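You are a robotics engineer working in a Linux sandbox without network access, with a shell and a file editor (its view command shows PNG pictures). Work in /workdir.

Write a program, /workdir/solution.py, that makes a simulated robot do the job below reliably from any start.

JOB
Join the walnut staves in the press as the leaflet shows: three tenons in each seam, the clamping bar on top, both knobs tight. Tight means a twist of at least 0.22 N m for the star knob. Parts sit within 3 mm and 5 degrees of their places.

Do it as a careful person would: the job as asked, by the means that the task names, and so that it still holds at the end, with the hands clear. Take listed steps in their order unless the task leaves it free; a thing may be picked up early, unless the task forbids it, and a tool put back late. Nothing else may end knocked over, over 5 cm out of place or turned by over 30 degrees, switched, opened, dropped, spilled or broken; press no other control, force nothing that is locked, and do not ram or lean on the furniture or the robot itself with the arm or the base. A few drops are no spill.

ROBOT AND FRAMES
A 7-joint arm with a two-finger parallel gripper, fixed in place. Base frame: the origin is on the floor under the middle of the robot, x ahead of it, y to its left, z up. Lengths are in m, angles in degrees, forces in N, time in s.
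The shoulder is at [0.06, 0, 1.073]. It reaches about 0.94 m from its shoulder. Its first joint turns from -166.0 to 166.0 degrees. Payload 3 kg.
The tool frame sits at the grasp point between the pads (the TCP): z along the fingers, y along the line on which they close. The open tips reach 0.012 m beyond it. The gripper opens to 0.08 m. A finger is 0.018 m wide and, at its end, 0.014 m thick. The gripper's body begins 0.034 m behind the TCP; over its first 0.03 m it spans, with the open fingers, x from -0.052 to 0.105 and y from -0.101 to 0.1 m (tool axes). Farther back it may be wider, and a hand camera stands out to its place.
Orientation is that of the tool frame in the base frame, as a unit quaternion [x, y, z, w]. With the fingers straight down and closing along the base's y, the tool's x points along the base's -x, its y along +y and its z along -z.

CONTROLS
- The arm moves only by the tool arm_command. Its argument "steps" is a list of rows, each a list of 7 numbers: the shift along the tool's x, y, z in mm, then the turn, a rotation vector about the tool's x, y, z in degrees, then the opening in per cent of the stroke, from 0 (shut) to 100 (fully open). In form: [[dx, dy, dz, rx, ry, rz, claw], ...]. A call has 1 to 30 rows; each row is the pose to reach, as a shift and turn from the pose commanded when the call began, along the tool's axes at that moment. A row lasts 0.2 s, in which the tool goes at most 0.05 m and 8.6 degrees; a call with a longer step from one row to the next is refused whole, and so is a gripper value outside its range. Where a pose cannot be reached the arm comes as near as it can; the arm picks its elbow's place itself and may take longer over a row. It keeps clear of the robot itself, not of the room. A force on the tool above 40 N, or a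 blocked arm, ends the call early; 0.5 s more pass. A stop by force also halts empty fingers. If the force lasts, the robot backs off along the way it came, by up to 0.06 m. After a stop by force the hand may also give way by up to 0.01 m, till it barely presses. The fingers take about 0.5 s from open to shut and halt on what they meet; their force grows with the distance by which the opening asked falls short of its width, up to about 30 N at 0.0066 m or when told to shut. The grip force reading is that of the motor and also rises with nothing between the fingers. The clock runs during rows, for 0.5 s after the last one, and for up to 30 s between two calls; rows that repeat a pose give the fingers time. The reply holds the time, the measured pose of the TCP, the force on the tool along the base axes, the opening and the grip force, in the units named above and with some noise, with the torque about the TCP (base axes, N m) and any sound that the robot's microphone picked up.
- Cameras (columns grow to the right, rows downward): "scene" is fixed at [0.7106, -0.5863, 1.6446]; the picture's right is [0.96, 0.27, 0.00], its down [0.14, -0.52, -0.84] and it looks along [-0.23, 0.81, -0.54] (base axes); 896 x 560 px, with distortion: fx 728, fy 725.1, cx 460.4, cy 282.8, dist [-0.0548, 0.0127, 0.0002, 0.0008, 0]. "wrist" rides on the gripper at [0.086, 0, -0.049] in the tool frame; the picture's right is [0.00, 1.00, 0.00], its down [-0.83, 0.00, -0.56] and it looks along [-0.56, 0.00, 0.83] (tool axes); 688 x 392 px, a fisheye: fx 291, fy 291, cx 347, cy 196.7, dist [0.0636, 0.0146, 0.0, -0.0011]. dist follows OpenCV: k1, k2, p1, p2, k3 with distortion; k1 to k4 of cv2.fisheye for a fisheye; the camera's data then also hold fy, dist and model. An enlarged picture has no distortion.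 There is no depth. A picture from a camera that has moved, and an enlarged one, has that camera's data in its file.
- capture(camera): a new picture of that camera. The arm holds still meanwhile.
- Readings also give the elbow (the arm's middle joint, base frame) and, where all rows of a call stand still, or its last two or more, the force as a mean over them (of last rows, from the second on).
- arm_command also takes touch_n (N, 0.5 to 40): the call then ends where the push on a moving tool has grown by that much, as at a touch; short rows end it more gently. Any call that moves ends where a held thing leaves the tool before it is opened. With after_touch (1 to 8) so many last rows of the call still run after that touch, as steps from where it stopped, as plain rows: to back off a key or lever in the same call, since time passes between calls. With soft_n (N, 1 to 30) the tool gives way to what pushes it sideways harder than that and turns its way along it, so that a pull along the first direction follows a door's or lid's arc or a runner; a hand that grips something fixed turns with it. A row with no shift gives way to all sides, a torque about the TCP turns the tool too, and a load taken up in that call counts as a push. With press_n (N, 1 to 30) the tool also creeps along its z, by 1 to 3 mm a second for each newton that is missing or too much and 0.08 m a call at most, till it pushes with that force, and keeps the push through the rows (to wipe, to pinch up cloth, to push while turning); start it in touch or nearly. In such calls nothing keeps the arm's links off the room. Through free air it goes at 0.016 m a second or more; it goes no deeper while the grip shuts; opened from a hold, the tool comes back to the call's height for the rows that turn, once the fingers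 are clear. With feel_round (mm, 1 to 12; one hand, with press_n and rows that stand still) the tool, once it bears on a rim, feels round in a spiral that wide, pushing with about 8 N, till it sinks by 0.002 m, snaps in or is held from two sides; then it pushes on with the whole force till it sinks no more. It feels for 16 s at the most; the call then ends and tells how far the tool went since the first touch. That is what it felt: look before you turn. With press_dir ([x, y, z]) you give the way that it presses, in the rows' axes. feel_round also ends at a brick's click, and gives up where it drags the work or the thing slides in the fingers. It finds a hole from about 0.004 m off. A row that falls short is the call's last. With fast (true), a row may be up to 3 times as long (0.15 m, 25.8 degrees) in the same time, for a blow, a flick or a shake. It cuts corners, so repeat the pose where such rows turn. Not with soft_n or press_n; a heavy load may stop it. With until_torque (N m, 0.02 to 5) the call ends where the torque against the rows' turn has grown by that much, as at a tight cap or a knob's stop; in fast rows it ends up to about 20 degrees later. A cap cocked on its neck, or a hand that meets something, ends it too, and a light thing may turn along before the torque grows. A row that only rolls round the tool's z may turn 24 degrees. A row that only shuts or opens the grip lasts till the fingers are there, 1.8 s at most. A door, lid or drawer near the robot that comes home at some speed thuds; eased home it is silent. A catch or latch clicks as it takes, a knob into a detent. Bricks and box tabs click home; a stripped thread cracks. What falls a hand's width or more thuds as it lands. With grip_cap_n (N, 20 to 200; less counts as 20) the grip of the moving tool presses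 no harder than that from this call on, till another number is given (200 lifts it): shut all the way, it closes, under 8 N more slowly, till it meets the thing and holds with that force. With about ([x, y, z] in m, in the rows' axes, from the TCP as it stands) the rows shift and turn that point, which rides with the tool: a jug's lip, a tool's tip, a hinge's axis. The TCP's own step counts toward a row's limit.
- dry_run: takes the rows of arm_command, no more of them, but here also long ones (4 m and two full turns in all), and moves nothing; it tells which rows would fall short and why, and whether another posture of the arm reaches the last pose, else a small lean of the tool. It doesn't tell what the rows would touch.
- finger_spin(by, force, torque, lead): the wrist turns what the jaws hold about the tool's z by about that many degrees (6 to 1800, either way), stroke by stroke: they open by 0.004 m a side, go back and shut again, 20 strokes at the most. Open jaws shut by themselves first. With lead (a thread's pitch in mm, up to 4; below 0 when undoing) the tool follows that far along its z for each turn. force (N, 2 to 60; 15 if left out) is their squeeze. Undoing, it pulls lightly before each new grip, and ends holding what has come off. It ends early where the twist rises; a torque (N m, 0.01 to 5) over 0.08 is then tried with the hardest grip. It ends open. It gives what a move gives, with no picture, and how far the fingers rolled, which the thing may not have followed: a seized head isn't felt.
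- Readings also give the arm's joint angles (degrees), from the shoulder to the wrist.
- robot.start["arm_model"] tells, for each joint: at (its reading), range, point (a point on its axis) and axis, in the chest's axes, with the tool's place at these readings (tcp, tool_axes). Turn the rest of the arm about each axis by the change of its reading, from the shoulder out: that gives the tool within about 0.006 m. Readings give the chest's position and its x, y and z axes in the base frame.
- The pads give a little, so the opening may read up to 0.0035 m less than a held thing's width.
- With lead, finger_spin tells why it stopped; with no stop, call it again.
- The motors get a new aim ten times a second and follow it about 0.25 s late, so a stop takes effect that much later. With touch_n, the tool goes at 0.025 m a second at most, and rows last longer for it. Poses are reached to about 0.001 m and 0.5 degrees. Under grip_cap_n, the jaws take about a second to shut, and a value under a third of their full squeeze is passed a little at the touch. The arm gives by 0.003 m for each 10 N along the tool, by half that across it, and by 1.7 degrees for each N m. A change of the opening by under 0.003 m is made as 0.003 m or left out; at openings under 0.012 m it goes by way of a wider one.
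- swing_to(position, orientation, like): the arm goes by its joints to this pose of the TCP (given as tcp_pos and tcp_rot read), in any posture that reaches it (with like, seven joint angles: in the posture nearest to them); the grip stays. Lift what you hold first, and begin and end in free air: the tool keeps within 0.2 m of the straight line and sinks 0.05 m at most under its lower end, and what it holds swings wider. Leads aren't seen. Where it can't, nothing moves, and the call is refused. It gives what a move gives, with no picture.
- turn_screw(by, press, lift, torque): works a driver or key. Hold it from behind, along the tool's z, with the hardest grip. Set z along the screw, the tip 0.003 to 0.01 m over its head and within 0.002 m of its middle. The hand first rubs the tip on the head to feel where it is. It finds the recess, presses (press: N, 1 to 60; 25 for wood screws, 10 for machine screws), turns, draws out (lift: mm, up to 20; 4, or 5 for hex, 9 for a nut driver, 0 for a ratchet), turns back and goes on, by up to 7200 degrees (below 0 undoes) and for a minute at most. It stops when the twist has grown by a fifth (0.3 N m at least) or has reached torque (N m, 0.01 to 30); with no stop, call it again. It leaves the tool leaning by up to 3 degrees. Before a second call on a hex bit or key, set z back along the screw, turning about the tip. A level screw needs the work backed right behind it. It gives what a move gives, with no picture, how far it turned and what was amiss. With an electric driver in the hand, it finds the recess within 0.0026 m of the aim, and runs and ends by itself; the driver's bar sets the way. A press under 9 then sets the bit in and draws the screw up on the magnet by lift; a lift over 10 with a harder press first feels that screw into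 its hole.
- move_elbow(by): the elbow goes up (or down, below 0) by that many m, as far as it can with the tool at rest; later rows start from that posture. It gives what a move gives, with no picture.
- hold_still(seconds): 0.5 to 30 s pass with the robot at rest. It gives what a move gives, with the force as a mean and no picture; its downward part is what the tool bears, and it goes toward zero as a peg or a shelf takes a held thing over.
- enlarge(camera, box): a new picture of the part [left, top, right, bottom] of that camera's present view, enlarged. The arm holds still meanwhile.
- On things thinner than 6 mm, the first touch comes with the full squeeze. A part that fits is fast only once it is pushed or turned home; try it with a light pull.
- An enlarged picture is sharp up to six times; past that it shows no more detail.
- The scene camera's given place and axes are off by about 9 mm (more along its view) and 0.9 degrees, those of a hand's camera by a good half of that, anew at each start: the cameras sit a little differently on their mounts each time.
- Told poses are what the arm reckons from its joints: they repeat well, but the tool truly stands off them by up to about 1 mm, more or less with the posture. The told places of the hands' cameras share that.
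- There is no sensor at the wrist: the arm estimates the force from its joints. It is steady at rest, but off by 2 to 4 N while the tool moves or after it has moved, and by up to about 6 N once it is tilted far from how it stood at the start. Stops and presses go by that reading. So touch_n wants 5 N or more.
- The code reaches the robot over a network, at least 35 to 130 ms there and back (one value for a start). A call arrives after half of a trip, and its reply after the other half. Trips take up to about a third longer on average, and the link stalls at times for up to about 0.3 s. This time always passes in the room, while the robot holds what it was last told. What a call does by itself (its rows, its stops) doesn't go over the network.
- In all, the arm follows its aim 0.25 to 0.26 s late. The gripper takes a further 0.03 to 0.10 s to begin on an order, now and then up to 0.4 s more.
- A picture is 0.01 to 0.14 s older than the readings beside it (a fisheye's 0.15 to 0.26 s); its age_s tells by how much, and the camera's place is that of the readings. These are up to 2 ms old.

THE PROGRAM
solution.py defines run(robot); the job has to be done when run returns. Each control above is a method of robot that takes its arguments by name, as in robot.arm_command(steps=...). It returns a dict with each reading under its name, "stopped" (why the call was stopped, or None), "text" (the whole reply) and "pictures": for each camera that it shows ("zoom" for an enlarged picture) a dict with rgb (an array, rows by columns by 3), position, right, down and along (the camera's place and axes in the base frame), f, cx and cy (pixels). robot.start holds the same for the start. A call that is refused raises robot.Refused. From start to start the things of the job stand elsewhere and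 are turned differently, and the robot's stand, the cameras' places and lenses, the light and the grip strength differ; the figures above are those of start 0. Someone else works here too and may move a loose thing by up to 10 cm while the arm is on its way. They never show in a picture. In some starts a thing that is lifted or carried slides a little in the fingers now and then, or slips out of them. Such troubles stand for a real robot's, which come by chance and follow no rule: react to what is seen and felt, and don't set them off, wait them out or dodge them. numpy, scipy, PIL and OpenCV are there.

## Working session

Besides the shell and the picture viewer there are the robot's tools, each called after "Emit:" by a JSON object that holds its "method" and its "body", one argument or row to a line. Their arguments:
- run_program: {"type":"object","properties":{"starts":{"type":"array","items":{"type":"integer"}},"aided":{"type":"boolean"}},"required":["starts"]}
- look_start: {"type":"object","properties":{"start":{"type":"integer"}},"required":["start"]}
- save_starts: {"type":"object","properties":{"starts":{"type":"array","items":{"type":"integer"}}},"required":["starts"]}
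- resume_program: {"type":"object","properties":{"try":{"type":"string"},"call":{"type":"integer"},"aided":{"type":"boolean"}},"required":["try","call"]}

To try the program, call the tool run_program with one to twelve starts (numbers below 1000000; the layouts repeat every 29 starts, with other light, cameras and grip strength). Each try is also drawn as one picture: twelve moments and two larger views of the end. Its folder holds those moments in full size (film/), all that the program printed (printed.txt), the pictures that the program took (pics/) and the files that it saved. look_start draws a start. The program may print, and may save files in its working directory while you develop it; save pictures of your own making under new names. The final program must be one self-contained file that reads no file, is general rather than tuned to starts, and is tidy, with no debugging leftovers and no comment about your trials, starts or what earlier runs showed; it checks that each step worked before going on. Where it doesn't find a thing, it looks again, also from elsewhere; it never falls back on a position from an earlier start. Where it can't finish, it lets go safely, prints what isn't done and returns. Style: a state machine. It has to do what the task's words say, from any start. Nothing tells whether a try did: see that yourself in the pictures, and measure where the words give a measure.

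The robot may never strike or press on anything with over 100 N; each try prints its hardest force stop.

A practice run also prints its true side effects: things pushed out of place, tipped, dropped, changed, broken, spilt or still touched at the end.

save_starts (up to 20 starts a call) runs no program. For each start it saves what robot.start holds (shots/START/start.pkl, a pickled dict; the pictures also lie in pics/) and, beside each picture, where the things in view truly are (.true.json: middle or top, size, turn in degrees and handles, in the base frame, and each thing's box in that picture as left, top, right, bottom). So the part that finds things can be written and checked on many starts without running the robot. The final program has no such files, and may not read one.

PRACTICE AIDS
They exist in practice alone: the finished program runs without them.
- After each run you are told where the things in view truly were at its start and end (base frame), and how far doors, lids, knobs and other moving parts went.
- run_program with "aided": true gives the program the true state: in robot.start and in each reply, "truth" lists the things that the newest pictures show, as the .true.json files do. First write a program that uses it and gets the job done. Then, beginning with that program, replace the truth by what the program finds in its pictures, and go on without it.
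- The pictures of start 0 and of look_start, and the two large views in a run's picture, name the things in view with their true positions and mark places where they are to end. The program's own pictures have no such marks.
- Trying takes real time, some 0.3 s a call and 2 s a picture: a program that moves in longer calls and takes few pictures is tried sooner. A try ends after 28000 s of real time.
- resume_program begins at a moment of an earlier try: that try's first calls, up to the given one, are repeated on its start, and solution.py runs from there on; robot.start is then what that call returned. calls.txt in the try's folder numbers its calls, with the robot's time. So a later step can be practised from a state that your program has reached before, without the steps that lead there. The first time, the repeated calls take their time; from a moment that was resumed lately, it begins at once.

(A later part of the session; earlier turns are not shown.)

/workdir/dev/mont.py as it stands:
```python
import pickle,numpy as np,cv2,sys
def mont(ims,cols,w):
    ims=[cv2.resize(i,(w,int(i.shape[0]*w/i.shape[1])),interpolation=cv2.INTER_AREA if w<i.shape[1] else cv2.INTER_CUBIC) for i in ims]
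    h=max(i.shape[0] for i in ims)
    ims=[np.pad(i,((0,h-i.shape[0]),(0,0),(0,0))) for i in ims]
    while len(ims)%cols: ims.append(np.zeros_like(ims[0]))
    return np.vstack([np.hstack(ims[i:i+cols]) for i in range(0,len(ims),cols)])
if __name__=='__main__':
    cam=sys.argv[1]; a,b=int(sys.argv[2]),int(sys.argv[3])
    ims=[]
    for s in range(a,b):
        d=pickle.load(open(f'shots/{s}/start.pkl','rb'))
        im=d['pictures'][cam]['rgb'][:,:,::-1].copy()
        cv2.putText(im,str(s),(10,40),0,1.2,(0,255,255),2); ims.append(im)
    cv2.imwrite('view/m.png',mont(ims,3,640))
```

```bash
cd /workdir; cat src/75_look.py
```

```text
# ---------------------------------------------------------------- looking about

VIEW_SLACK = (0.3 * MM,) * 3 + (0.03,) * 3


def find_press(arm, eyes):
    """Swings the hand round at a safe height till the wrist camera shows the press; gives it and that view."""
    chain, shape = arm.chain, press_shape()
    first = chain.polar(arm.pose[:3, 3])[0]
    for distance, offset in itertools.product((0.64, 0.52), (0, -40, 40, -80, 80, -120, 120)):
        bearing = first + offset
        spot = upright(*chain.from_polar(bearing, distance, TABLE), bearing)
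        station = eyes.facing(spot[:3, 3], 0.55, bearing + 180, 28 if distance > 0.6 else 16)
        if abs(bearing) > 150 or chain.solve(station) is None:
            continue
        arm.run_freely(chain.sweep(arm.pose, station, round_shoulder=True), rest=3)
        arm.set_elbow(0.0)
        view = eyes.shoot(box_points(spot, (0.35, 0.3, 0)))
        eyes.mount.grey = prevailing_grey([view])
        plan = Plan([view], maple, spot, (0.45, 0.6), [TABLE + PRESS_HEIGHT], 3 * MM)
        for pose in plan.rectangles(PRESS_LENGTH, PRESS_WIDTH, 3):
            press = Body(shape, pose)
            search(press, [view], (6 * MM, 6 * MM, 3 * MM, 0.2, 0.2, 1.5))
            refine({press: (press.pose.copy(), (20 * MM, 20 * MM, 5 * MM, 0.08, 0.08, 10.0))}, [view])
            share, count = agreement(press, [view], tolerance=1.5 * MM)
            if share > 0.7 and count > 0.3 * len(shape.point):
                press.pose = upright(*press.pose[:2, 3], TABLE + PRESS_HEIGHT, yaw_of(press.pose))
                if apply(inverse(press.pose), chain.shoulder)[1] > 0:
                    press.pose = press.pose @ turn(z=180)
                return press, view
    raise Trouble("the press was not found")


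class Lookout:
    """Takes the wrist camera to where it sees well, and keeps what is known of the bench up to date."""

    def __init__(self, arm, eyes, planner):
        self.arm, self.eyes, self.planner, self.bench = arm, eyes, planner, planner.bench

    def view_from(self, station, points):
        self.arm.travel(self.planner.route(self.arm, station))
        return self.eyes.shoot(points)

    def stations(self, target, distances, yaws, slants):
        """The tool poses with room about them, from which the wrist camera faces a target."""
        room = Room(self.arm.chain, self.bench.obstacles())
        for distance, yaw, slant in itertools.product(distances, yaws, slants):
            tool = self.eyes.facing(target, distance, yaw, slant)
            if room.admits([tool], Arm.FULL_OPENING, self.bench.held, gap=0.015):
                yield tool

    def outward(self, target, *offsets):
        """The hand's yaws at which the wrist camera looks away from the robot at a target, or aslant of that."""
        return self.arm.chain.polar(target)[0] + 180 + np.array(offsets)

    def calibrate(self, far_view):
        """Finds the camera's true mount, and the press's pose, from pictures of the press."""
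        press, eyes, chain, views = self.bench.press, self.eyes, self.arm.chain, [far_view]
        stations = [press.pose @ upright(0, 0, 0.35, yaw) @ FINGERS_DOWN for yaw in (0, 90, 180, 270)]
        for station in sorted((tool for tool in stations if chain.solve(tool) is not None), key=chain.roll):
            self.arm.travel(self.planner.route(self.arm, station))
            views += [eyes.shoot(box_points(press.pose @ shift(end * 0.11), (0.1, 0.055, 0.01))) for end in (1, -1)]
        views = [view for view in views if lock_on(view, press)]
        refine({press: (press.pose.copy(), (15 * MM, 15 * MM, 0.5 * MM, 0.05, 0.05, 2.0))}, views,
               reaches=(3 * MM, 1.5 * MM, 1 * MM, 0.6 * MM), mount=eyes.mount, slack=VIEW_SLACK)
        if sum(agreement(press, [view])[0] > 0.7 for view in views) < max(5, len(views) - 1):
            eyes.mount.error = np.eye(4)
            raise Trouble("the pictures of the press do not agree")

    def survey(self):
        """Checks all loose things against new pictures and finds those that are missing, from other sides if need be."""
        bench, views = self.bench, []
        bench.felt.clear()
        for back, aslant, slants in ((0.0, 0, (28, 20, 12, 36, 44)), (0.08, 45, (14, 22, 30, 40)), (-0.08, -45, (22, 14, 30, 40))):
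            spots = [bench.press.pose @ shift(along, back, -PRESS_HEIGHT) for along in np.linspace(-0.42, 0.42, 5)]
            for spot in spots[::1 if bench.local(self.arm.pose)[0, 3] < 0 else -1]:
                yaws = self.outward(spot[:3, 3], aslant, aslant / 2, 0)
                for station in itertools.islice(self.stations(spot[:3, 3], (0.55, 0.65), yaws, slants), 1):
                    views.append(self.view_from(station, box_points(spot, (0.22, 0.25, 0.03))))
            self.eyes.mount.grey = prevailing_grey(views)
            self.find_leaflet(views)
            self.take_stock(views)
            for stave in [part for part in bench.loose if part.kind is MORTISED_STAVE]:
                self.identify(stave)
            bench.sort_outer_staves(views)
            if bench.rack:
                self.inspect_rack()
            for kind in bench.missing():
                if sum(count for other, count in bench.missing().items() if other.material is kind.material) < 3:
                    self.look_for_fallen(kind, views)
            if not bench.missing():
                return

    def find_leaflet(self, views):
        """The leaflet leans at the back of the bench, where the hand has to keep clear of it."""
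        bench, trials = self.bench, []
        if bench.leaflet and agreement(bench.leaflet, views, bench.in_view(bench.leaflet), tolerance=2 * MM)[0] > 0.5:
            return
        shape = leaflet_shape()
        for along in np.arange(-0.42, 0.43, 0.035):
            leaflet = Body(shape, bench.press.pose @ shift(along) @ LEAFLET_LINE)
            near = sorted(views, key=lambda view: -view.sees(apply(leaflet.pose, shape.point)).sum())[:2]
            search(leaflet, near, (12 * MM, 4 * MM, 7 * MM, 0.2, 1.5, 0.9))
            refine({leaflet: (leaflet.pose.copy(), (20 * MM,) * 3 + (1.0, 3.0, 3.0))}, near, reaches=(5 * MM, 3 * MM))
            trials.append((agreement(leaflet, near, tolerance=2 * MM)[0], leaflet))
        share, leaflet = max(trials, key=lambda trial: trial[0])
        bench.leaflet = leaflet if share > 0.5 else None

    def take_stock(self, views):
        bench = self.bench
        for part in [part for part in (*bench.loose, bench.rack) if part and part.kind is not TENON and not part.sightings]:
            others = bench.in_view(part)
            in_sight = agreement(part, views, others)[1] > 0.2 * len(part.shape.point)
            if in_sight and fit_standing(part, views, others, doubt=2 * MM, tolerance=1 * MM) < GOOD_FIT:
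                bench.forget(part)
        missing, area = bench.missing(), (bench.press.pose @ shift(0, 0.06), (0.62, 0.33))
        staves = sum(missing[kind] for kind in STAVES) - sum(part.kind is MORTISED_STAVE for part in bench.loose)
        found = find_parts(LAST_STAVE, staves, views, *area, bench.in_view())
        bench.loose += found
        for stave in found:
            if mortise_darkness(stave, views, bench.in_view(stave)) > 0.25:
                stave.become(MORTISED_STAVE)
                fit_standing(stave, views, bench.in_view(stave), doubt=2 * MM)
        if not bench.rack:
            bench.rack = next(iter(find_parts(RACK, 1, views, *area, bench.in_view())), None)
        for kind in (BAR, KNOB):
            bench.loose += find_parts(kind, missing[kind], views, *area, bench.in_view())

    def identify(self, stave):
        """Chalk ticks mark the edges that have mortises: an inner stave has them along its lower edge too."""
        middle, ratios = stave.middle()[:3, 3], []
        blocks = [(thing.pose, thing.shape.solids) for thing in self.bench.things()]
        ticks = tick_points(stave, True)[:, 0, 20]
        yaws = [yaw_of(stave.pose) + side + aslant for aslant in (0, 30, -30, 55, -55) for side in (90, -90)]
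        stations = list(self.stations(middle, (0.3, 0.4), yaws, (36, 24, 48)))
        stations.sort(key=lambda tool: behind_blocks((tool @ self.eyes.mount.pose)[:3, 3], ticks, blocks).sum())
        for _ in range(4):
            if not stations:
                break
            view = self.view_from(stations[0], stave.outline(0.005))
            stations = [tool for tool in stations if np.linalg.norm(tool[:3, 3] - stations[0][:3, 3]) > 0.1]
            if fit_standing(stave, [view], self.bench.in_view(stave), doubt=3 * MM) < GOOD_FIT:
                break
            ratios += tick_ratios(stave, view, self.bench.in_view(stave))
            if len(ratios) >= 2 and not 0.25 < np.median(ratios) < 0.55:
                stave.become(INNER_STAVE if np.median(ratios) > 0.4 else FIRST_STAVE)
                return
        self.bench.forget(stave)

    def inspect_rack(self):
        """Finds which way round the rack stands and which of its slots hold a tenon."""
        bench, trials = self.bench, []
        middle = bench.rack.pose[:3, 3]
        stations = self.stations(middle, (0.26, 0.36, 0.46), self.outward(middle, 0, 40, -40), (18, 28, 8, 40))
        views = [self.view_from(station, bench.rack.outline(0.02)) for station in itertools.islice(stations, 1)]
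        pose = bench.rack.pose
        bench.forget(bench.rack)
        for yaw in (0, 90):
            rack = Part(RACK, pose @ turn(z=yaw))
            tenons = [Part(TENON, rack.pose @ slot) for slot in RACK_SLOTS]
            trials.append((fit_standing(rack, views, bench.in_view() + tenons), rack))
        quality, rack = max(trials, key=lambda trial: trial[0])
        if quality > GOOD_FIT:
            tenons = [Part(TENON, rack.pose @ slot) for slot in RACK_SLOTS]
            bench.rack = rack
            bench.loose += tenons
            for tenon in tenons:
                others = bench.in_view(tenon)
                if (colour_share(tenon, views, others) < 0.6
                        or fit_standing(tenon, views, others, doubt=0.7 * MM, tolerance=0.4 * MM) < GOOD_FIT):
                    bench.forget(tenon)

    def look_for_fallen(self, kind, views):
        """Takes a close look at the largest patches of a part's colour that nothing known explains."""
        bench, spots = self.bench, []
        for view in views:
            for outline in patches(view, kind.material, bench.lookalikes(kind))[:4]:
                spot = view.surface_at(outline.mean(axis=0), bench.things()) + 5 * MM * UP
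                area = cv2.contourArea(outline) / view.scale(spot) ** 2
                if bench.on_top(spot) and area > 0.4 * kind.length * kind.width:
                    spots.append((area, spot))
        spots = [spot for _, spot in sorted(spots, key=lambda pair: -pair[0])]
        for _ in range(3):
            if not spots or self.look_at(kind, spots[0]):
                return
            spots = [spot for spot in spots if np.linalg.norm(spot - spots[0]) > kind.shape.radius + 0.015]

    def look_at(self, kind, spot):
        """Looks for a part that lies in any way near a spot; tells whether it has been found."""
        bench, views = self.bench, self.close_views(kind, spot)
        part = len(views) == 2 and find_fallen(kind, spot, views, bench.lookalikes(kind), bench.in_view())
        if part:
            bench.loose.append(part)
        return bool(part)

    def close_views(self, kind, spot):
        """Two views of all within a part's reach of a spot, as unhidden as may be and from well apart."""
        reach = kind.shape.radius + 0.015
        blocks = [(thing.pose, thing.shape.solids) for thing in self.bench.things()]
        about = box_points(shift(*spot), (reach / 3, reach / 3, 0.004))
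        yaws = self.outward(spot, 0, 40, -40, 80, -80, 120, -120, 180)
        stations = list(self.stations(spot, reach + np.array([0.16, 0.28]), yaws, (30, 15)))
        eyes = [(tool @ self.eyes.mount.pose)[:3, 3] for tool in stations]
        cost = [behind_blocks(eye, about, blocks).mean() + np.linalg.norm(eye - spot) for eye in eyes]

        def pair_cost(pair):
            apart = np.linalg.norm(unit(eyes[pair[0]] - spot) - unit(eyes[pair[1]] - spot))
            return cost[pair[0]] + cost[pair[1]] - min(apart, 0.65)

        pair = min(itertools.combinations(range(len(stations)), 2), key=pair_cost, default=())
        return [self.view_from(stations[k], box_points(shift(*spot), reach)) for k in pair]

    def end_views(self, part, yaw):
        """Close views of both ends of a long part, if possible with the hand at the given yaw."""
        ends = [part.pose @ shift(side * (part.kind.length / 2 - 0.012)) for side in (1, -1)]
        views = []
        for end in sorted(ends, key=lambda end: np.linalg.norm((end - self.arm.pose)[:3, 3])):
            stations = self.stations(end[:3, 3], (0.22, 0.3, 0.4), yaw + np.array([0, 90, -90, 180]), (22, 34, 10))
            views += [self.view_from(station, box_points(end, (0.04, 0.035, 0.02))) for station in itertools.islice(stations, 1)]
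        return views

    def confirm(self, part, views):
        """Measures a loose part from close above it, with any other views. Tells whether it is still about where it was."""
        bench, before = self.bench, part.pose.copy()
        views, others = [*views, self.eyes.shoot(part.outline(0.012))], bench.in_view(part)
        if part.sightings:
            fit_freely(part, [*part.sightings, *views], others)
        else:
            fit_standing(part, views, others, doubt=3 * MM)
        if quality_of(part, views, others) < (GOOD_FIT if part.sightings else SURE_FIT):
            part.pose = before
            return False
        if bench.in_rack(part):
            for other in [bench.rack, *(other for other in bench.loose if other is not part and bench.in_rack(other))]:
                other.pose = shift(*(part.pose[:2, 3] - before[:2, 3])) @ other.pose
        return True

    def measure_load(self, *more_points):
        """Measures how the held part lies between the fingers; gives the view, which also holds the other points."""
        outline = self.bench.held.outline(0.004)
        outline[:, 0] = np.clip(outline[:, 0], -0.04, 0.075)
        view = self.eyes.shoot(np.vstack([apply(self.arm.pose, outline), *more_points]))
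        fit_in_hand(self.bench.held, view)
        return view

    def measure_built(self, part, seat):
        """Measures a part that has been set in the press, from another side if need be; tells whether it is seated.

        One that is seen to stand higher keeps that pose, with the view as its sighting.
        """
        others, prior = self.bench.in_view(part), (3 * MM, 3 * MM, 1.5 * MM, 0.5, 0.5, 1.0)
        stations = self.stations(seat[:3, 3], (0.25, 0.35), self.outward(seat[:3, 3], 0, 45, -45), (22, 34, 44))
        points = Part(part.kind, raised(seat, 0.005)).outline(0.008)
        for station in itertools.chain([None], itertools.islice(stations, 2)):
            view = self.eyes.shoot(points) if station is None else self.view_from(station, points)
            trials = []
            for height in np.linspace(0, SEAT_DEPTH[part.kind], 1 if station is None else 5):
                part.pose = raised(seat, height)
                search(part, [view], (1 * MM,) * 3 + (0.3,) * 3, others)
                refine({part: (part.pose.copy(), prior)}, [view], others)
                trials.append((quality_of(part, [view], others), part.pose))
            quality, part.pose = max(trials, key=lambda trial: trial[0])
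            if quality > GOOD_FIT and colour_share(part, [view], others) > 0.2:
                if np.all(np.abs(twist_of(inverse(seat) @ part.pose)) < (6 * MM, 3 * MM, 4.5 * MM, 4, 4, 4)):
                    part.sightings = ()
                    return True
                part.sightings, seen = [view], part.pose
            part.pose = seat
        if part.sightings:
            part.pose = seen
        return not part.sightings and colour_share(part, [view], others) > 0.7

    def measure_knob(self, knob, place):
        """Measures the height and the turn of a knob on its rod; tells whether it is there."""
        others, trials = self.bench.in_view(knob), []
        view = self.eyes.shoot(knob.outline(0.008))
        for yaw in (0, 20, 40):
            trial = Part(KNOB, upright(*(self.bench.press.pose @ place)[:2, 3], knob.pose[2, 3], yaw_of(knob.pose) + yaw))
            search(trial, [view], (0.7 * MM, 0.7 * MM, 1.5 * MM, 0, 0, 6.0), others)
            refine({trial: (trial.pose.copy(), (1 * MM, 1 * MM, 3 * MM, 0.1, 0.1, 20.0))}, [view], others)
            trials.append((quality_of(trial, [view], others), trial.pose))
        quality, pose = max(trials, key=lambda trial: trial[0])
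        if quality > GOOD_FIT:
            knob.pose = pose
        return quality > GOOD_FIT
```

```bash
cd /workdir; cat src/80_job.py
```

```text
# ---------------------------------------------------------------- the job

SEAT_PUSH, DRAG_PUSH = 15.0, 6.0
HANGS_STRAIGHT = 20.0
SEATED = 2.5 * MM
SAFE_HEIGHT = 1.08
THREAD_PITCH = 1.25 * MM
SPIN_TWIST, ENOUGH_TWIST, AMPLE_TWIST = 0.3, 0.33, 0.45
MOST_MISSES, MOST_DEAD_ENDS, MOST_TROUBLES, MOST_STATES = 3, 3, 30, 500


class Job:
    """The state machine. Each state is a method that does one thing, checks it and returns the next state."""

    def __init__(self, robot):
        self.robot = robot
        self.arm = Arm(robot)
        self.eyes = Eyes(robot, self.arm)
        self.bench = self.planner = self.lookout = self.errand = self.seat_pose = None
        self.troubles = self.misses = self.dead_ends = 0
        self.tight = False

    def run(self, state):
        ways_out = {self.give_up: self.retire, self.retire: None}
        for count in itertools.count():
            spent = count > MOST_STATES or self.troubles > MOST_TROUBLES or self.dead_ends >= MOST_DEAD_ENDS
            if spent and state not in ways_out:
                state = self.give_up
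            try:
                state = state()
            except Exception as trouble:
                print(f"Trouble in state {state.__name__}: {trouble}")
                self.troubles += 1
                state = ways_out.get(state, self.recover)
            if state is None:
                return self.report()

    def go(self, goal, swivel=0.0):
        self.arm.travel(self.planner.route(self.arm, goal, swivel))

    # ------------------------------------------------------------ finding things

    def calibrate(self):
        press, view = find_press(self.arm, self.eyes)
        planner = Planner(self.arm.chain, Bench(press, self.arm.chain.shoulder))
        lookout = Lookout(self.arm, self.eyes, planner)
        lookout.calibrate(view)
        self.bench, self.planner, self.lookout = planner.bench, planner, lookout
        return self.survey

    def survey(self):
        self.lookout.survey()
        return self.choose

    def choose(self):
        if len(self.bench.built) == len(STEPS):
            return self.tighten
        self.errand = self.planner.next_errand()
        if not self.errand:
            self.dead_ends += 1
            kind = STEPS[len(self.bench.built)][0]
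            parts = [part for part in self.bench.loose if part.kind is kind]
            for part in parts:
                self.bench.forget(part)
            raise Trouble(f"no {kind.name} is " + ("within the hand's reach" if parts else "to be found"))
        self.dead_ends = 0
        return self.approach

    # ------------------------------------------------------------ taking a part

    def approach(self):
        part, grip = self.errand.part, self.errand.grip
        above = grip.way_up(part.pose)[-1]
        self.arm.opening = grip.opening
        plain = part.kind in PLAIN and self.errand.way == SEAT
        views = self.lookout.end_views(part, heading_of(above)) if plain else []
        self.go(above, self.errand.swivel)
        if not self.lookout.confirm(part, views):
            return self.look_again
        return self.grasp if self.planner.still_takes(self.errand) else self.choose

    def look_again(self):
        """The part is not as it was thought to be: it may lie there in some other way."""
        part = self.errand.part
        self.bench.forget(part)
        self.troubles += 1
        return self.choose if self.lookout.look_at(part.kind, part.middle()[:3, 3]) else self.survey

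    def grasp(self):
        arm, part, grip = self.arm, self.errand.part, self.errand.grip
        tool, _, over, *_ = grip.way_up(part.pose)
        self.planner.failed.append(tool)
        if arm.touch(over, raised(tool, -grip.feel), force=6.0 if grip.feel else 8.0) > 2.5 * MM + grip.feel:
            raise Trouble(f"something is in the way of the grip on the {part.kind.name}")
        arm.set_opening(0.0, rows=3)
        if not grip.holds(arm.width):
            arm.set_opening(grip.opening)
            self.bench.forget(part)
            raise Trouble(f"the fingers missed the {part.kind.name}")
        self.planner.failed.pop()
        self.bench.take(part, arm.pose @ inverse(grip.lean), grip.flip)
        self.misses = 0
        return {SLIDE: self.slide, DRAG: self.drag}.get(self.errand.way, self.lift)

    def check_grip(self):
        if not self.errand.grip.holds(self.arm.width):
            raise Trouble(f"the {self.bench.held.kind.name} has left the fingers")

    def lift(self):
        self.arm.move(raised(self.arm.pose, 0.03), rest=2, stride=0.015)
        return self.check_load

    def check_load(self):
        self.check_grip()
        self.lookout.measure_load()
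        flat = isinstance(self.errand.grip, EdgeGrip) and abs(hang_angle(self.bench.held)) > HANGS_STRAIGHT
        return self.upend if flat else self.carry

    def carry(self):
        """Takes the part to its seat or its new place. One that will not seat is set down, to be taken afresh."""
        errand = self.errand
        if self.misses >= MOST_MISSES and errand.way == SEAT:
            errand.way, errand.goal = CARRY, None
        self.arm.travel(self.planner.delivery(errand, self.arm))
        self.seat_pose = errand.goal
        self.check_grip()
        return self.aim if errand.way == SEAT else self.set_down

    # ------------------------------------------------------------ moving a part on the bench

    def slide(self):
        tool = self.errand.goal @ inverse(self.bench.held.pose)
        self.arm.touch(raised(self.arm.pose, SLIDE_LIFT), raised(tool, SLIDE_LIFT), tool, force=12.0)
        self.let_go(self.bench.loose)
        return self.choose

    def drag(self):
        arm, part = self.arm, self.bench.held
        self.bench.held = None
        goal = shift(*(self.errand.goal - arm.pose @ part.pose)[:2, 3]) @ arm.pose
        arm.press(DRAG_PUSH, -UP)
        arm.follow(straight(arm.pose, at_height(goal, arm.pose[2, 3]), 0.006), press_n=DRAG_PUSH, press_dir=arm.own(-UP))
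        arm.move(raised(arm.pose, LOOK_HEIGHT[part.kind]), stride=0.03)
        return self.survey

    def upend(self):
        """Swings a tenon that was picked up flat, so that it hangs straight from the fingers."""
        arm, tenon = self.arm, self.bench.held
        tools = self.planner.upending(tenon, arm.pose)
        self.go(tools[0])
        self.check_grip()
        arm.follow(tools[1:], rest=2, touch_n=25.0)
        arm.move(raised(arm.pose, 0.035), rest=2, stride=0.015)
        self.check_grip()
        view = self.eyes.shoot(box_points(arm.pose @ shift(z=0.025), (0.045, 0.016, 0.027)))
        before, pivot = tenon.pose, shift(*apply(tenon.pose, (0, 0, -PIVOT)))
        for swung in -hang_angle(tenon) * np.linspace(1, 0, 3):
            tenon.pose = pivot @ turn(y=swung) @ inverse(pivot) @ before
            if fit_in_hand(tenon, view):
                break
        if abs(hang_angle(tenon)) > HANGS_STRAIGHT:
            raise Trouble("the tenon has not swung upright")
        return self.carry

    def set_down(self):
        part = self.bench.held
        self.lookout.measure_load()
        tool = self.errand.goal @ inverse(part.pose)
        self.arm.touch(raised(tool, 0.03), raised(tool, -4 * MM), force=6.0)
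        if self.arm.pose[2, 3] > tool[2, 3] + 4 * MM:
            self.bench.felt.append(Body(part.shape, self.errand.goal))
            raise Trouble(f"the place for the {part.kind.name} is not free")
        self.let_go(self.bench.loose)
        return self.check_stance if self.errand.way == TURN or lean_of(self.errand.goal) > 5 else self.choose

    def check_stance(self):
        """A long part on its end is measured for the next grip. Any other part that has been turned is found afresh."""
        part = self.errand.part
        if part.kind.is_long and abs(part.pose[2, 0]) > 0.9:
            part.sightings = self.lookout.close_views(part.kind, part.middle()[:3, 3])
            if part.sightings and self.lookout.confirm(part, []):
                return self.choose
        self.bench.forget(part)
        return self.survey

    def let_go(self, among):
        """Opens the fingers and draws the hand up to where it sees the part."""
        arm, part = self.arm, self.bench.held
        self.bench.put(arm.pose, among)
        arm.set_opening(arm.width + 0.014, rows=3)
        arm.move(raised(arm.pose, clear_height(part.kind, part.pose)), rest=3, stride=0.03)

    # ------------------------------------------------------------ seating a part

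    def aim(self):
        """Measures the part in the hand, and its seat if the same picture shows that."""
        arm, bench, part = self.arm, self.bench, self.bench.held
        seat = bench.local(self.errand.goal)
        support, place = (bench.press, np.eye(4)) if part.kind in (BAR, KNOB) else bench.support()
        if part.kind is TENON:
            view = self.lookout.measure_load(box_points(self.errand.goal @ shift(z=-TENON_OUT), (0.05, 0.02, 0.005)))
            support = Body(support.shape, support.pose.copy())
            refine({support: (support.pose.copy(), (1 * MM, 1 * MM, 0.5 * MM, 0.1, 0.1, 0.2))}, [view],
                   bench.in_view(bench.support()[0]))
        elif part.kind is KNOB:
            views, tool = [], arm.pose
            for roll in (90, 0):
                arm.roll(twist_of(inverse(arm.pose) @ tool @ turn(z=roll))[5], rest=3)
                views.append(self.lookout.measure_load(box_points(self.errand.goal @ shift(z=-0.025), (0.012, 0.012, 0.015))))
            support = Body(support.shape, support.pose.copy())
            refine({support: (support.pose.copy(), (2 * MM, 2 * MM, 1 * MM, 0.01, 0.01, 0.01))}, views, [part])
        else:
            self.lookout.measure_load()
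            seat = shift(-np.clip(bench.local(support.pose)[0, 3], -0.5 * MM, 0.5 * MM)) @ seat
        if abs(wrap(yaw_of(bench.local(support.pose)))) > 90:
            place = place @ turn(z=180)
        self.seat_pose = support.pose @ inverse(place) @ seat
        return self.seat

    def seat(self):
        arm, part = self.arm, self.bench.held
        tool, depth = self.seat_pose @ inverse(part.pose), SEAT_DEPTH[part.kind]
        if not Room(arm.chain, self.bench.obstacles()).admits(column_over(tool, depth), arm.width, gap=-2 * MM, swivel=arm.swivel):
            self.misses += 1
            return self.carry
        arm.move(raised(tool, depth + HOVER), rest=3)
        trials = (0, 3, -3, 6, -6, 9, -9) if part.kind in PLAIN else (0,)
        if not any(self.lower(shift(*along * MM * self.seat_pose[:3, 0]) @ tool) for along in trials):
            if part.kind not in PLAIN:
                arm.press(10.0, -UP, feel_round=3)
            self.check_grip()
            if arm.pose[2, 3] > tool[2, 3] + (2 * SEATED if part.kind is TENON else SEATED):
                raise Trouble(f"the {part.kind.name} does not go down into its seat")
        if part.kind is KNOB:
            return self.run_down
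        self.let_go(self.bench.built)
        return self.check_seat

    def lower(self, tool):
        """Lowers the held part from just above its seat and presses it home; tells whether the tool has got down."""
        arm, kind = self.arm, self.bench.held.kind
        above = raised(tool, SEAT_DEPTH[kind] + 0.5 * HOVER)
        if arm.pose[2, 3] < above[2, 3]:
            arm.move(at_height(arm.pose, above[2, 3]), stride=0.01)
        arm.touch(above, raised(tool, -3 * MM))
        self.check_grip()
        if arm.pose[2, 3] > tool[2, 3] + SEATED / 2:
            arm.press(6.0 if kind is KNOB else SEAT_PUSH, -UP, rows=12)
            self.check_grip()
        return arm.pose[2, 3] < tool[2, 3] + SEATED

    def check_seat(self):
        """Staves with mortises are known by what is measured here, the other parts by their seats.

        Before the panel grows higher, the bench is looked over for things that have been moved.
        """
        bench, part = self.bench, self.bench.built[-1]
        if not self.lookout.measure_built(part, self.seat_pose):
            bench.built.pop()
            bench.loose += [part] if part.sightings else []
            raise Trouble(f"the {part.kind.name} does not sit in its place")
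        if part.kind not in (FIRST_STAVE, INNER_STAVE):
            part.pose = self.seat_pose
        return self.survey if STEPS[len(bench.built)][0] in STAVES else self.choose

    # ------------------------------------------------------------ the knobs

    def run_down(self):
        """Starts a knob on its thread, tries it with a light pull, and spins it down till it is a turn short of the bar."""
        arm, bench = self.arm, self.bench
        arm.roll(120)
        self.check_grip()
        tool = arm.pose
        if arm.touch(raised(tool, 6 * MM), force=7.0) < 2 * MM:
            raise Trouble("the knob has not taken the thread")
        arm.move(tool)
        bench.put(tool, bench.built)
        knob = bench.built[-1]
        gap = (STEPS[-1][1] - STEPS[BAR_STEP][1])[2, 3] - KNOB_HEIGHT - THREAD_PITCH * 4 / 3
        for _ in range(2):
            if self.spin(180 * gap / THREAD_PITCH):
                break
        knob.pose = raised(knob.pose, arm.pose[2, 3] - tool[2, 3])
        self.leave_knob()
        return self.check_knob

    def spin(self, angle):
        """Spins the knob between the fingers; tells whether its twist has risen to the tight one."""
        self.arm.note(self.robot.finger_spin(by=angle, force=20, torque=SPIN_TWIST, lead=THREAD_PITCH / MM))
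        self.arm.opening = KNOB_CLEAR
        if self.arm.stopped and "twist" not in self.arm.stopped:
            raise Trouble(f"the knob does not spin: {self.arm.stopped}")
        return bool(self.arm.stopped)

    def leave_knob(self):
        self.arm.set_opening(KNOB_CLEAR)
        self.arm.move(raised(self.arm.pose, LOOK_HEIGHT[KNOB]), rest=3, stride=0.03)

    def check_knob(self):
        bench, knob = self.bench, self.bench.built[-1]
        if not self.lookout.measure_knob(knob, STEPS[len(bench.built) - 1][1]):
            bench.built.pop()
            raise Trouble("the knob is not on its rod")
        return self.choose

    def reach_knob(self, knob):
        """Brings the open fingers round a knob on its rod, square to two pairs of its lobes."""
        self.arm.opening = KNOB_CLEAR
        tool, swivel = self.planner.spin_grip(knob)
        self.go(raised(tool, LOOK_HEIGHT[KNOB]), swivel)
        if not self.lookout.measure_knob(knob, self.bench.local(knob.pose)):
            raise Trouble("the knob cannot be made out on its rod")
        tool, swivel = self.planner.spin_grip(knob)
        if self.arm.touch(raised(tool, 0.03), tool) > 2.5 * MM:
            raise Trouble("something is in the way of the knob")

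    def tighten(self):
        """Spins both knobs on, till their twist rises."""
        for knob in self.bench.built[:BAR_STEP:-1]:
            self.reach_knob(knob)
            rose = any(self.spin(1080) for _ in range(3))
            self.leave_knob()
            if not rose:
                raise Trouble("the knob does not get tight")
        return self.prove

    def prove(self):
        """Gives each knob a last slow bit of a turn, and reads the twist that this takes."""
        arm = self.arm
        for knob in self.bench.built[BAR_STEP + 1:]:
            self.reach_knob(knob)
            unloaded = np.mean([arm.twist_after(angle) for angle in (-2, -2, 2, 2)])
            arm.set_opening(0.0, rows=3)
            twists = []
            while len(twists) < 14 and not (len(twists) > 2 and np.median(twists[-3:]) > AMPLE_TWIST):
                twists.append(arm.twist_after(2.0) - unloaded)
            self.leave_knob()
            if np.median(sorted(twists)[-5:]) < ENOUGH_TWIST:
                return self.tighten
        self.tight = True
        return self.retire

    # ------------------------------------------------------------ troubles and the end

    def recover(self):
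        """Draws the hand out of whatever happened, and goes on with the part or looks at the bench anew."""
        arm, bench = self.arm, self.bench
        if not bench:
            return self.calibrate
        part = bench.held
        if part and self.errand.grip.holds(arm.width):
            self.misses += 1
            if arm.pose[2, 3] < SAFE_HEIGHT:
                arm.touch(raised(arm.pose, SEAT_DEPTH[part.kind] + 2 * HOVER), force=15.0)
            return self.check_load
        if part and self.errand.way == SEAT and np.linalg.norm((arm.pose @ part.pose - self.errand.goal)[:2, 3]) < 0.01:
            self.let_go(bench.built)
            part.pose = self.seat_pose = self.errand.goal
            return self.check_knob if part.kind is KNOB else self.check_seat
        bench.held = None
        arm.set_opening(max(arm.opening, arm.width + 0.01))
        if arm.pose[2, 3] < SAFE_HEIGHT:
            arm.touch(raised(arm.pose, 0.05), force=15.0)
        return self.survey

    def give_up(self):
        """Sets down what the hand holds, on a free place if the hand can get to one."""
        if self.bench and self.bench.held:
            self.misses = MOST_MISSES
            try:
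                self.carry()
            finally:
                self.arm.touch(at_height(self.arm.pose, TABLE), force=6.0)
                self.let_go(self.bench.loose)
        return self.retire if self.bench else None

    def retire(self):
        """Takes the hand clear of the work."""
        chain = self.arm.chain
        bearing = chain.polar(self.bench.press.pose[:3, 3])[0]
        self.go(upright(*chain.from_polar(bearing, 0.38, 1.17), bearing + 180) @ FINGERS_DOWN)
        return None

    def report(self):
        left = [kind.name for kind, _ in STEPS[len(self.bench.built) if self.bench else 0:]]
        if left:
            print("Not fitted:", ", ".join(left))
        print("The panel is joined and both knobs are tight." if self.tight else "The knobs are not tight.")


def run(robot):
    job = Job(robot)
    job.run(job.calibrate)
```

```bash
cd /workdir; cat dev/t_plan.py | head -60; cat dev/devmore.py; grep -l "left the fingers" runs/0{18,19,20,21}*/printed.txt runs/022_start{21,48}/printed.txt 2>/dev/null; grep -h "left the fingers" runs/0{18,19,20,21}*/log.txt runs/022_start{21,48}/log.txt | head
```

```text
from dbg import *
import time
from types import SimpleNamespace as NS
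L=pickle.load(open('dev/layouts.pkl','rb'))
def world(s,rng=None):
    P,T=L[s]; st=pickle.load(open(f'shots/{s}/start.pkl','rb')); ch=Chain(st)
    b=Bench(Body(press_shape(),P.copy()),ch.shoulder)
    b.leaflet=Body(leaflet_shape(),P@shift(0.06 if s==9 else -0.36,-0.009)@LEAFLET_LINE)
    ten=[t for t in T if 'tenon' in t['name']]; c=np.mean([t['centre'] for t in ten],0)
    b.rack=Part(RACK,upright(*c[:2],TABLE+RACK_HEIGHT,ten[0]['yaw'])); b.loose=[Part(TENON,b.rack.pose@k) for k in RACK_SLOTS]
    outer=[FIRST_STAVE,LAST_STAVE]
    for t in T:
        n=t['name']
        if 'tenon' in n: continue
        k=outer.pop(0) if 'outer' in n else INNER_STAVE if 'inner' in n else BAR if 'bar' in n else KNOB
        b.loose.append(Part(k,upright(*t['centre'][:2],TABLE+k.height,t['yaw'])))
    return ch,b
def describe(e,b):
    g=e.grip; tw=twist_of(inverse(turn(z=yaw_of(g.hold))@FINGERS_DOWN)@g.hold)
    d=f"{e.part.kind.name[:5]}"
    x=[f'o{g.hold[0,3]*1000:.0f}'*bool(g.hold[0,3]),f'p{tw[4]:.0f}'*bool(abs(tw[4])>1),f'l{twist_of(g.lean)[3]:.0f}'*bool(abs(twist_of(g.lean)[3])>1),f'd{-g.hold[2,3]*1000:.0f}'*bool(abs(-g.hold[2,3]-GRIP_DEPTHS[e.part.kind][0])>1e-6)]
    d+=''.join(x)+'k'*bool(abs(g.width-GRIP_WIDTH[e.part.kind])>1e-4)+f's{e.swivel:.0f}'*bool(e.swivel)
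    if e.way!=SEAT:
        a,c=b.local(e.part.pose),b.local(e.goal); d='['+d+' '+e.way+f" {a[0,3]:.2f},{a[1,3]:.2f}>{c[0,3]:.2f},{c[1,3]:.2f},{yaw_of(c):.0f}]"
    return d
def simulate(ch,b,routes=True,hook=None):
    pl=Planner(ch,b); out=[]; tool=b.press.pose@shift(0,0,0.35)@FINGERS_DOWN; t0=time.time(); rows=0; sw=0
    for n in range(30):
        if len(b.built)==len(STEPS): break
        if hook: hook(b,n)
        e=pl.next_errand()
        if not e: out.append('STUCK at '+STEPS[len(b.built)][0].name); break
        d=describe(e,b); part=e.part; k=part.kind
        r=pl.route(NS(pose=tool,swivel=sw,opening=e.grip.opening,width=0),raised(e.grip.on(part.pose),LOOK_HEIGHT[k]),e.swivel); d+='' if r else ' NOROUTE'; d+='j'*bool(r and r.postures)
        b.loose.remove(part); tool=raised(e.grip.on(part.pose),0.035); part.pose=inverse(e.grip.hold); b.held=part; sw=e.swivel
        if e.way not in (SLIDE,DRAG):
            way=e.way; r=pl.delivery(e,NS(pose=tool,swivel=e.swivel,opening=0,width=e.grip.width)); sw=r.swivel; d+=' CHANGED'*(way!=e.way)
            rows+=len(r.poses); z=r.hub[2,3]; d+='J'*bool(len(r.postures)); y=min([b.local(p)[1,3] for p in r.poses]+[0]); d+=f'y{y*100:.0f}'*bool(y<-0.18)
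        b.held=None; part.pose=e.goal; (b.built if e.way==SEAT else b.loose).append(part); tool=raised(e.goal@e.grip.hold,LOOK_HEIGHT[k])
        if d!='tenon': out.append(d)
    return ' '.join(out)+f' ({time.time()-t0:.0f}s, {rows} rows)'
if __name__=='__main__':
    for s in (map(int,sys.argv[1:]) if sys.argv[1:] else range(29)):
        print(s,simulate(*world(s)),flush=True)
"""deliberate drops for testing the recovery: dev/drops.json = {start: {step: [share, roll, pitch]}}"""
import os,json,re
from sol import *
def install(dr):
    G=dr.G; m=re.search(r'start(\d+)',os.getcwd()); plan=json.load(open('/workdir/dev/drops.json')).get(m.group(1),{}) if m else {}
    travel=Arm.travel
    def w(arm,route):
        job=G.job; b=job.bench; done=job.__dict__.setdefault('dropped',set())
        step=b and str(len(b.built))
        if route and b and b.held and job.errand.way==SEAT and step in plan and step not in done and route.poses:
            done.add(step); share,roll,pitch=plan[step]; k=max(1,int(share*len(route.poses)))
            travel(arm,Route(route.hub,route.poses[:k],[],route.poses[k-1],0.0))
            here=arm.pose; room=Room(arm.chain,b.obstacles())
            for f in (1,-1,0.6,-0.6,0):
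                t=here@turn(x=roll*f,y=pitch*f)
                if room.admits(straight(here,t) if f else [t],0.08,b.held,gap=0.003): break
            f and arm.move(t,rest=2)
            dr.log('DROP',b.held.kind.name,dr.loc(arm.pose@b.held.pose),f)
            arm.set_opening(min(0.08,arm.width+0.03),rows=4); arm.set_opening(0.0,rows=3); f and arm.move(here)
            return travel(arm,Route(here,route.poses[k-1:],[],route.goal,route.swivel))
        return travel(arm,route)
    Arm.travel=wgrep: runs/021*/log.txt: No such file or directory
```

```bash
cd /workdir; cat dev/devrun.py; cat dev/snap.py; cat dev/lg; grep -n "^def \|^class " dev/rec.py dev/dbg.py
```

```text
"""dev harness: logging, snapshots, resume"""
import sys,os,io,pickle,time,traceback,functools
import numpy as np, cv2
import rec, sol, dbg
from sol import *
from dbg import mm, overlay
KINDS={k.name:k for k in vars(sol).values() if isinstance(k,Kind)}
LOG=open('log.txt','w')
class G: robot=None; job=None; base=0; t=0; reply={}; depth=0; quiet=0
def ncalls(): return G.base+len(G.robot.calls)
def log(*a): print(f'[{ncalls()} {G.t:.0f}s]',*a,file=LOG,flush=True)
class Pk(pickle.Pickler):
    def persistent_id(s,o):
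        if o is G.robot: return 'robot'
        if isinstance(o,Kind): return 'K'+o.name
        if isinstance(o,Shape):
            for k in KINDS.values():
                if k.shape is o: return 'S'+k.name
class Un(pickle.Unpickler):
    def persistent_load(s,i): return G.robot if i=='robot' else KINDS[i[1:]] if i[0]=='K' else KINDS[i[1:]].shape
def loc(p):
    b=G.job.bench or getattr(G,'bench',None)
    return np.round(mm(twist_of(b.local(p) if b else p)),1)
def pos(part):
    if part.held: return 'held',np.round(mm(twist_of(G.job.errand.grip.hold@part.pose)),2)
    return loc(part.pose)
def describe(e):
    g=e.grip; t=g.on(e.part.pose); l=twist_of(g.lean)[3]
    return f'{e.way} {e.part.kind.name} {type(g).__name__[:4]} at {loc(e.part.pose)} lean{lean_of(e.part.pose):.0f} o{g.hold[0,3]*1000:.0f} slant{slant_of(t):.0f} l{l:.0f} sw{e.swivel:.0f} m{e.margins} cost{g.cost:.1f} -> {e.goal is not None and loc(e.goal)}'
def after(owner,name,fn):
    if not hasattr(owner,name): return
    f=getattr(owner,name)
    @functools.wraps(f)
    def w(*a,**k):
        r=f(*a,**k)
        try: fn(r,*a,**k)
        except Exception: log('LOGERR',name,traceback.format_exc())
        return r
    setattr(owner,name,w)
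def save(name,view,bodies,others=()):
    os.makedirs('ov',exist_ok=True); cv2.imwrite(f'ov/{ncalls()}_{name}.jpg',overlay(view,bodies,others))
def install():
    def noted(r,arm,reply):
        G.t=reply['time_s']; G.reply=reply
        if G.robot.calls and G.job and (reply['stopped'] or reply.get('heard')): log('      stop:',(reply['stopped'] or '')[:150],'heard:',reply.get('heard'),'F',reply['force'],'w',reply['width'],'at',loc(arm.pose)[:3])
    after(Arm,'note',noted)
    def shot(v,*a,**k): G.view=v
    after(Eyes,'shoot',shot)
    def bench(r,b,*a): G.bench=b
    after(Bench,'__init__',bench)
    after(Arm,'touch',lambda r,arm,*g,**k: log('    touch',np.round(mm(twist_of(inverse(g[-1])@arm.pose)),1),'F',G.reply['force'],'w',arm.width))
    after(Arm,'press',lambda r,arm,*g,**k: log('    press',k,np.round(mm(twist_of(inverse(G.job.seat_pose)@arm.pose@G.job.bench.held.pose)),1) if G.job.bench.held and G.job.seat_pose is not None else '','F',G.reply['force'],'w',arm.width))
    after(Lookout,'calibrate',lambda r,s,v: log('    mounts',np.round(mm(twist_of(s.eyes.mount.error)),1),mm(twist_of(s.bench.press.pose))))
    after(Lookout,'find_leaflet',lambda r,s,v: log('    leaflet',s.bench.leaflet and loc(s.bench.leaflet.pose)))
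    after(Lookout,'take_stock',lambda r,s,v: [log('    stock',p.kind.name,loc(p.pose),round(quality_of(p,v,s.bench.in_view(p),MM),2)) for p in [*s.bench.loose,s.bench.rack] if p and not s.bench.in_rack(p)])
    after(sol,'tick_ratios',lambda r,st,v,o: (log('    ticks',np.round(r,2)),save('id',v,[st],o)))
    after(Lookout,'inspect_rack',lambda r,s: log('    rack',s.bench.rack and loc(s.bench.rack.pose),[round(quality_of(p,[G.view],s.bench.in_view(p),0.4*MM),2) for p in s.bench.loose if p.kind is TENON]))
    def conf(r,s,p,*a): o=s.bench.in_view(p); log('    confirm',r,loc(p.pose),round(quality_of(p,[G.view],o),2)); save('confirm',G.view,[p],o)
    after(Lookout,'confirm',conf)
    def load(r,p,v): log('    load',r,pos(p)[1],np.round(agreement(p,[v]),2),'w',v.opening,*([round(hang_angle(p))] if isinstance(G.job.errand.grip,EdgeGrip) else [])); save('load',v,[p])
    after(sol,'fit_in_hand',load)
    def ends(r,s): p=s.bench.held; log('    ends',pos(p)[1],np.round(agreement(p,[G.view],s.bench.things(),'end',0.7*MM),2)); save('ends',G.view,[p],s.bench.things())
    after(Arm,'twist_after',lambda r,arm,a: log('    twist',a,round(r,2),'w',arm.width))
    def built(r,s,p,*a): log('    built',loc(p.pose),r,round(quality_of(p,[G.view],s.bench.in_view(p)),2)); save('built',G.view,[p],s.bench.in_view(p))
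    after(Lookout,'measure_built',built); after(Lookout,'measure_knob',built)
    def fallen(r,kind,spot,views,known,others):
        log('    fallen',kind.name,loc(shift(*spot))[:3],r and (loc(r.pose),round(lean_of(r.pose)),round(quality_of(r,views,others),2)))
        for i,v in enumerate(views): save(f'fallen{i}',v,[r] if r else [],others)
    after(sol,'find_fallen',fallen)
    after(Planner,'delivery',lambda r,s,e,a: log('    deliver',e.way,loc(e.goal),'lean',round(lean_of(e.goal)),'slant',round(slant_of(r.goal)),'sw',r.swivel,'joints'*bool(r.postures),'miny',min([loc(p)[1] for p in r.poses]+[0])))
    after(Planner,'next_errand',lambda r,s: log('    errand',r and describe(r)))
    try:
        import devmore; devmore.install(sys.modules[__name__])
    except ImportError: pass
    for name,f in list(vars(Job).items()):
        if callable(f) and f.__code__.co_argcount==1 and name not in('report','check_grip'):
            def make(name,f):
                @functools.wraps(f)
                def w(s):
                    if G.depth: return f(s)
                    os.makedirs('snap',exist_ok=True)
                    with open(f'snap/{ncalls()}_{name}.pkl','wb') as o: Pk(o).dump((s,name,ncalls()))
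                    t=time.process_time(); log(name); G.depth=1
                    try: return f(s)
                    except (Trouble,G.robot.Refused) as e: log('TROUBLE',name,e); raise
                    except Exception: log('TROUBLE',traceback.format_exc()); raise
                    finally:
                        G.depth=0
                        if time.process_time()-t>6: log(f'    cpu {time.process_time()-t:.0f}s')
                        if G.stop and G.stop(s,name): raise SystemExit
                return w
            setattr(Job,name,make(name,f))
def load_snap(path):
    return Un(open(path,'rb')).load()
def main(robot,snap=None,stop=None,hook=None):
    G.robot=r=rec.Recorder(robot); G.stop=stop; install()
    try:
        if snap:
            job,name,G.base=load_snap(snap); G.job=job; job.arm.note(robot.start) if 'tcp_pos' in robot.start else None
            name=(hook and hook(job)) or name
            job.run(getattr(job,name))
        else:
            G.job=job=Job(r); job.run(job.calibrate)
    except SystemExit: print('stopped on purpose')
    except Exception: traceback.print_exc(file=sys.stdout); log(traceback.format_exc())
    finally: r.save(); print('sim time',G.t)
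"""offline: load a snapshot of a run"""
import sys,os,pickle,glob
sys.path.insert(0,'/workdir/dev')
from dbg import *
KINDS={k.name:k for k in vars(sol).values() if isinstance(k,Kind)}
class Un(pickle.Unpickler):
    def persistent_load(s,i): return None if i=='robot' else KINDS[i[1:]] if i[0]=='K' else KINDS[i[1:]].shape
def snap(run,name): return Un(open(glob.glob(f'/workdir/runs/{run}/snap/{name}*')[0],'rb')).load()[0]
def calls(run): return pickle.load(open(f'/workdir/runs/{run}/rec.pkl','rb'))[1]
def show(run,a,b):
    C=calls(run)
    for i in range(a-1,b):
        n,kw,c=C[i]
        print(i+1,n,{k:(v if k!='steps' else (len(v),np.round(v[-1],1))) for k,v in kw.items() if k not in('orientation','press_dir')},*([c.get('tcp_pos'),c.get('joint angles'),c.get('force'),(c.get('stopped') or '')[:60]] if isinstance(c,dict) else [c]))
#!/bin/bash
# lg run [from-call] [to-call] [grep]: compact log
f=$(ls -d /workdir/runs/$1* | head -1)/log.txt
awk -v a=${2:-0} -v b=${3:-99999} '{n=substr($1,2)+0; if ($0 !~ /^\[[0-9]/ || (n>=a && n<=b)) print}' $f | sed 's/np.float64//g; s/  */ /g; s/\[ /[/g; s/ \]/]/g; s/-0\.\([] ]\)/0\1/g; s/\.\([] ]\)/\1/g' | grep -E "${4:-.}" | cut -c1-${W:-190}
dev/rec.py:2:class Recorder:
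dev/rec.py:19:class End(BaseException): pass
dev/rec.py:20:class Replayer:
dev/rec.py:40:def views_of(folder,mount,calls=None):
dev/rec.py:56:def run_with(robot,fn):
dev/dbg.py:7:def overlay(view,bodies,others=(),up=1):
dev/dbg.py:22:def mm(t): t=np.array(t,float).copy(); t[:3]*=1000; return t
dev/dbg.py:23:def ortho(view,frame,z,xr,yr,res):
dev/dbg.py:28:def grid(im,xr,yr,res,step):
```

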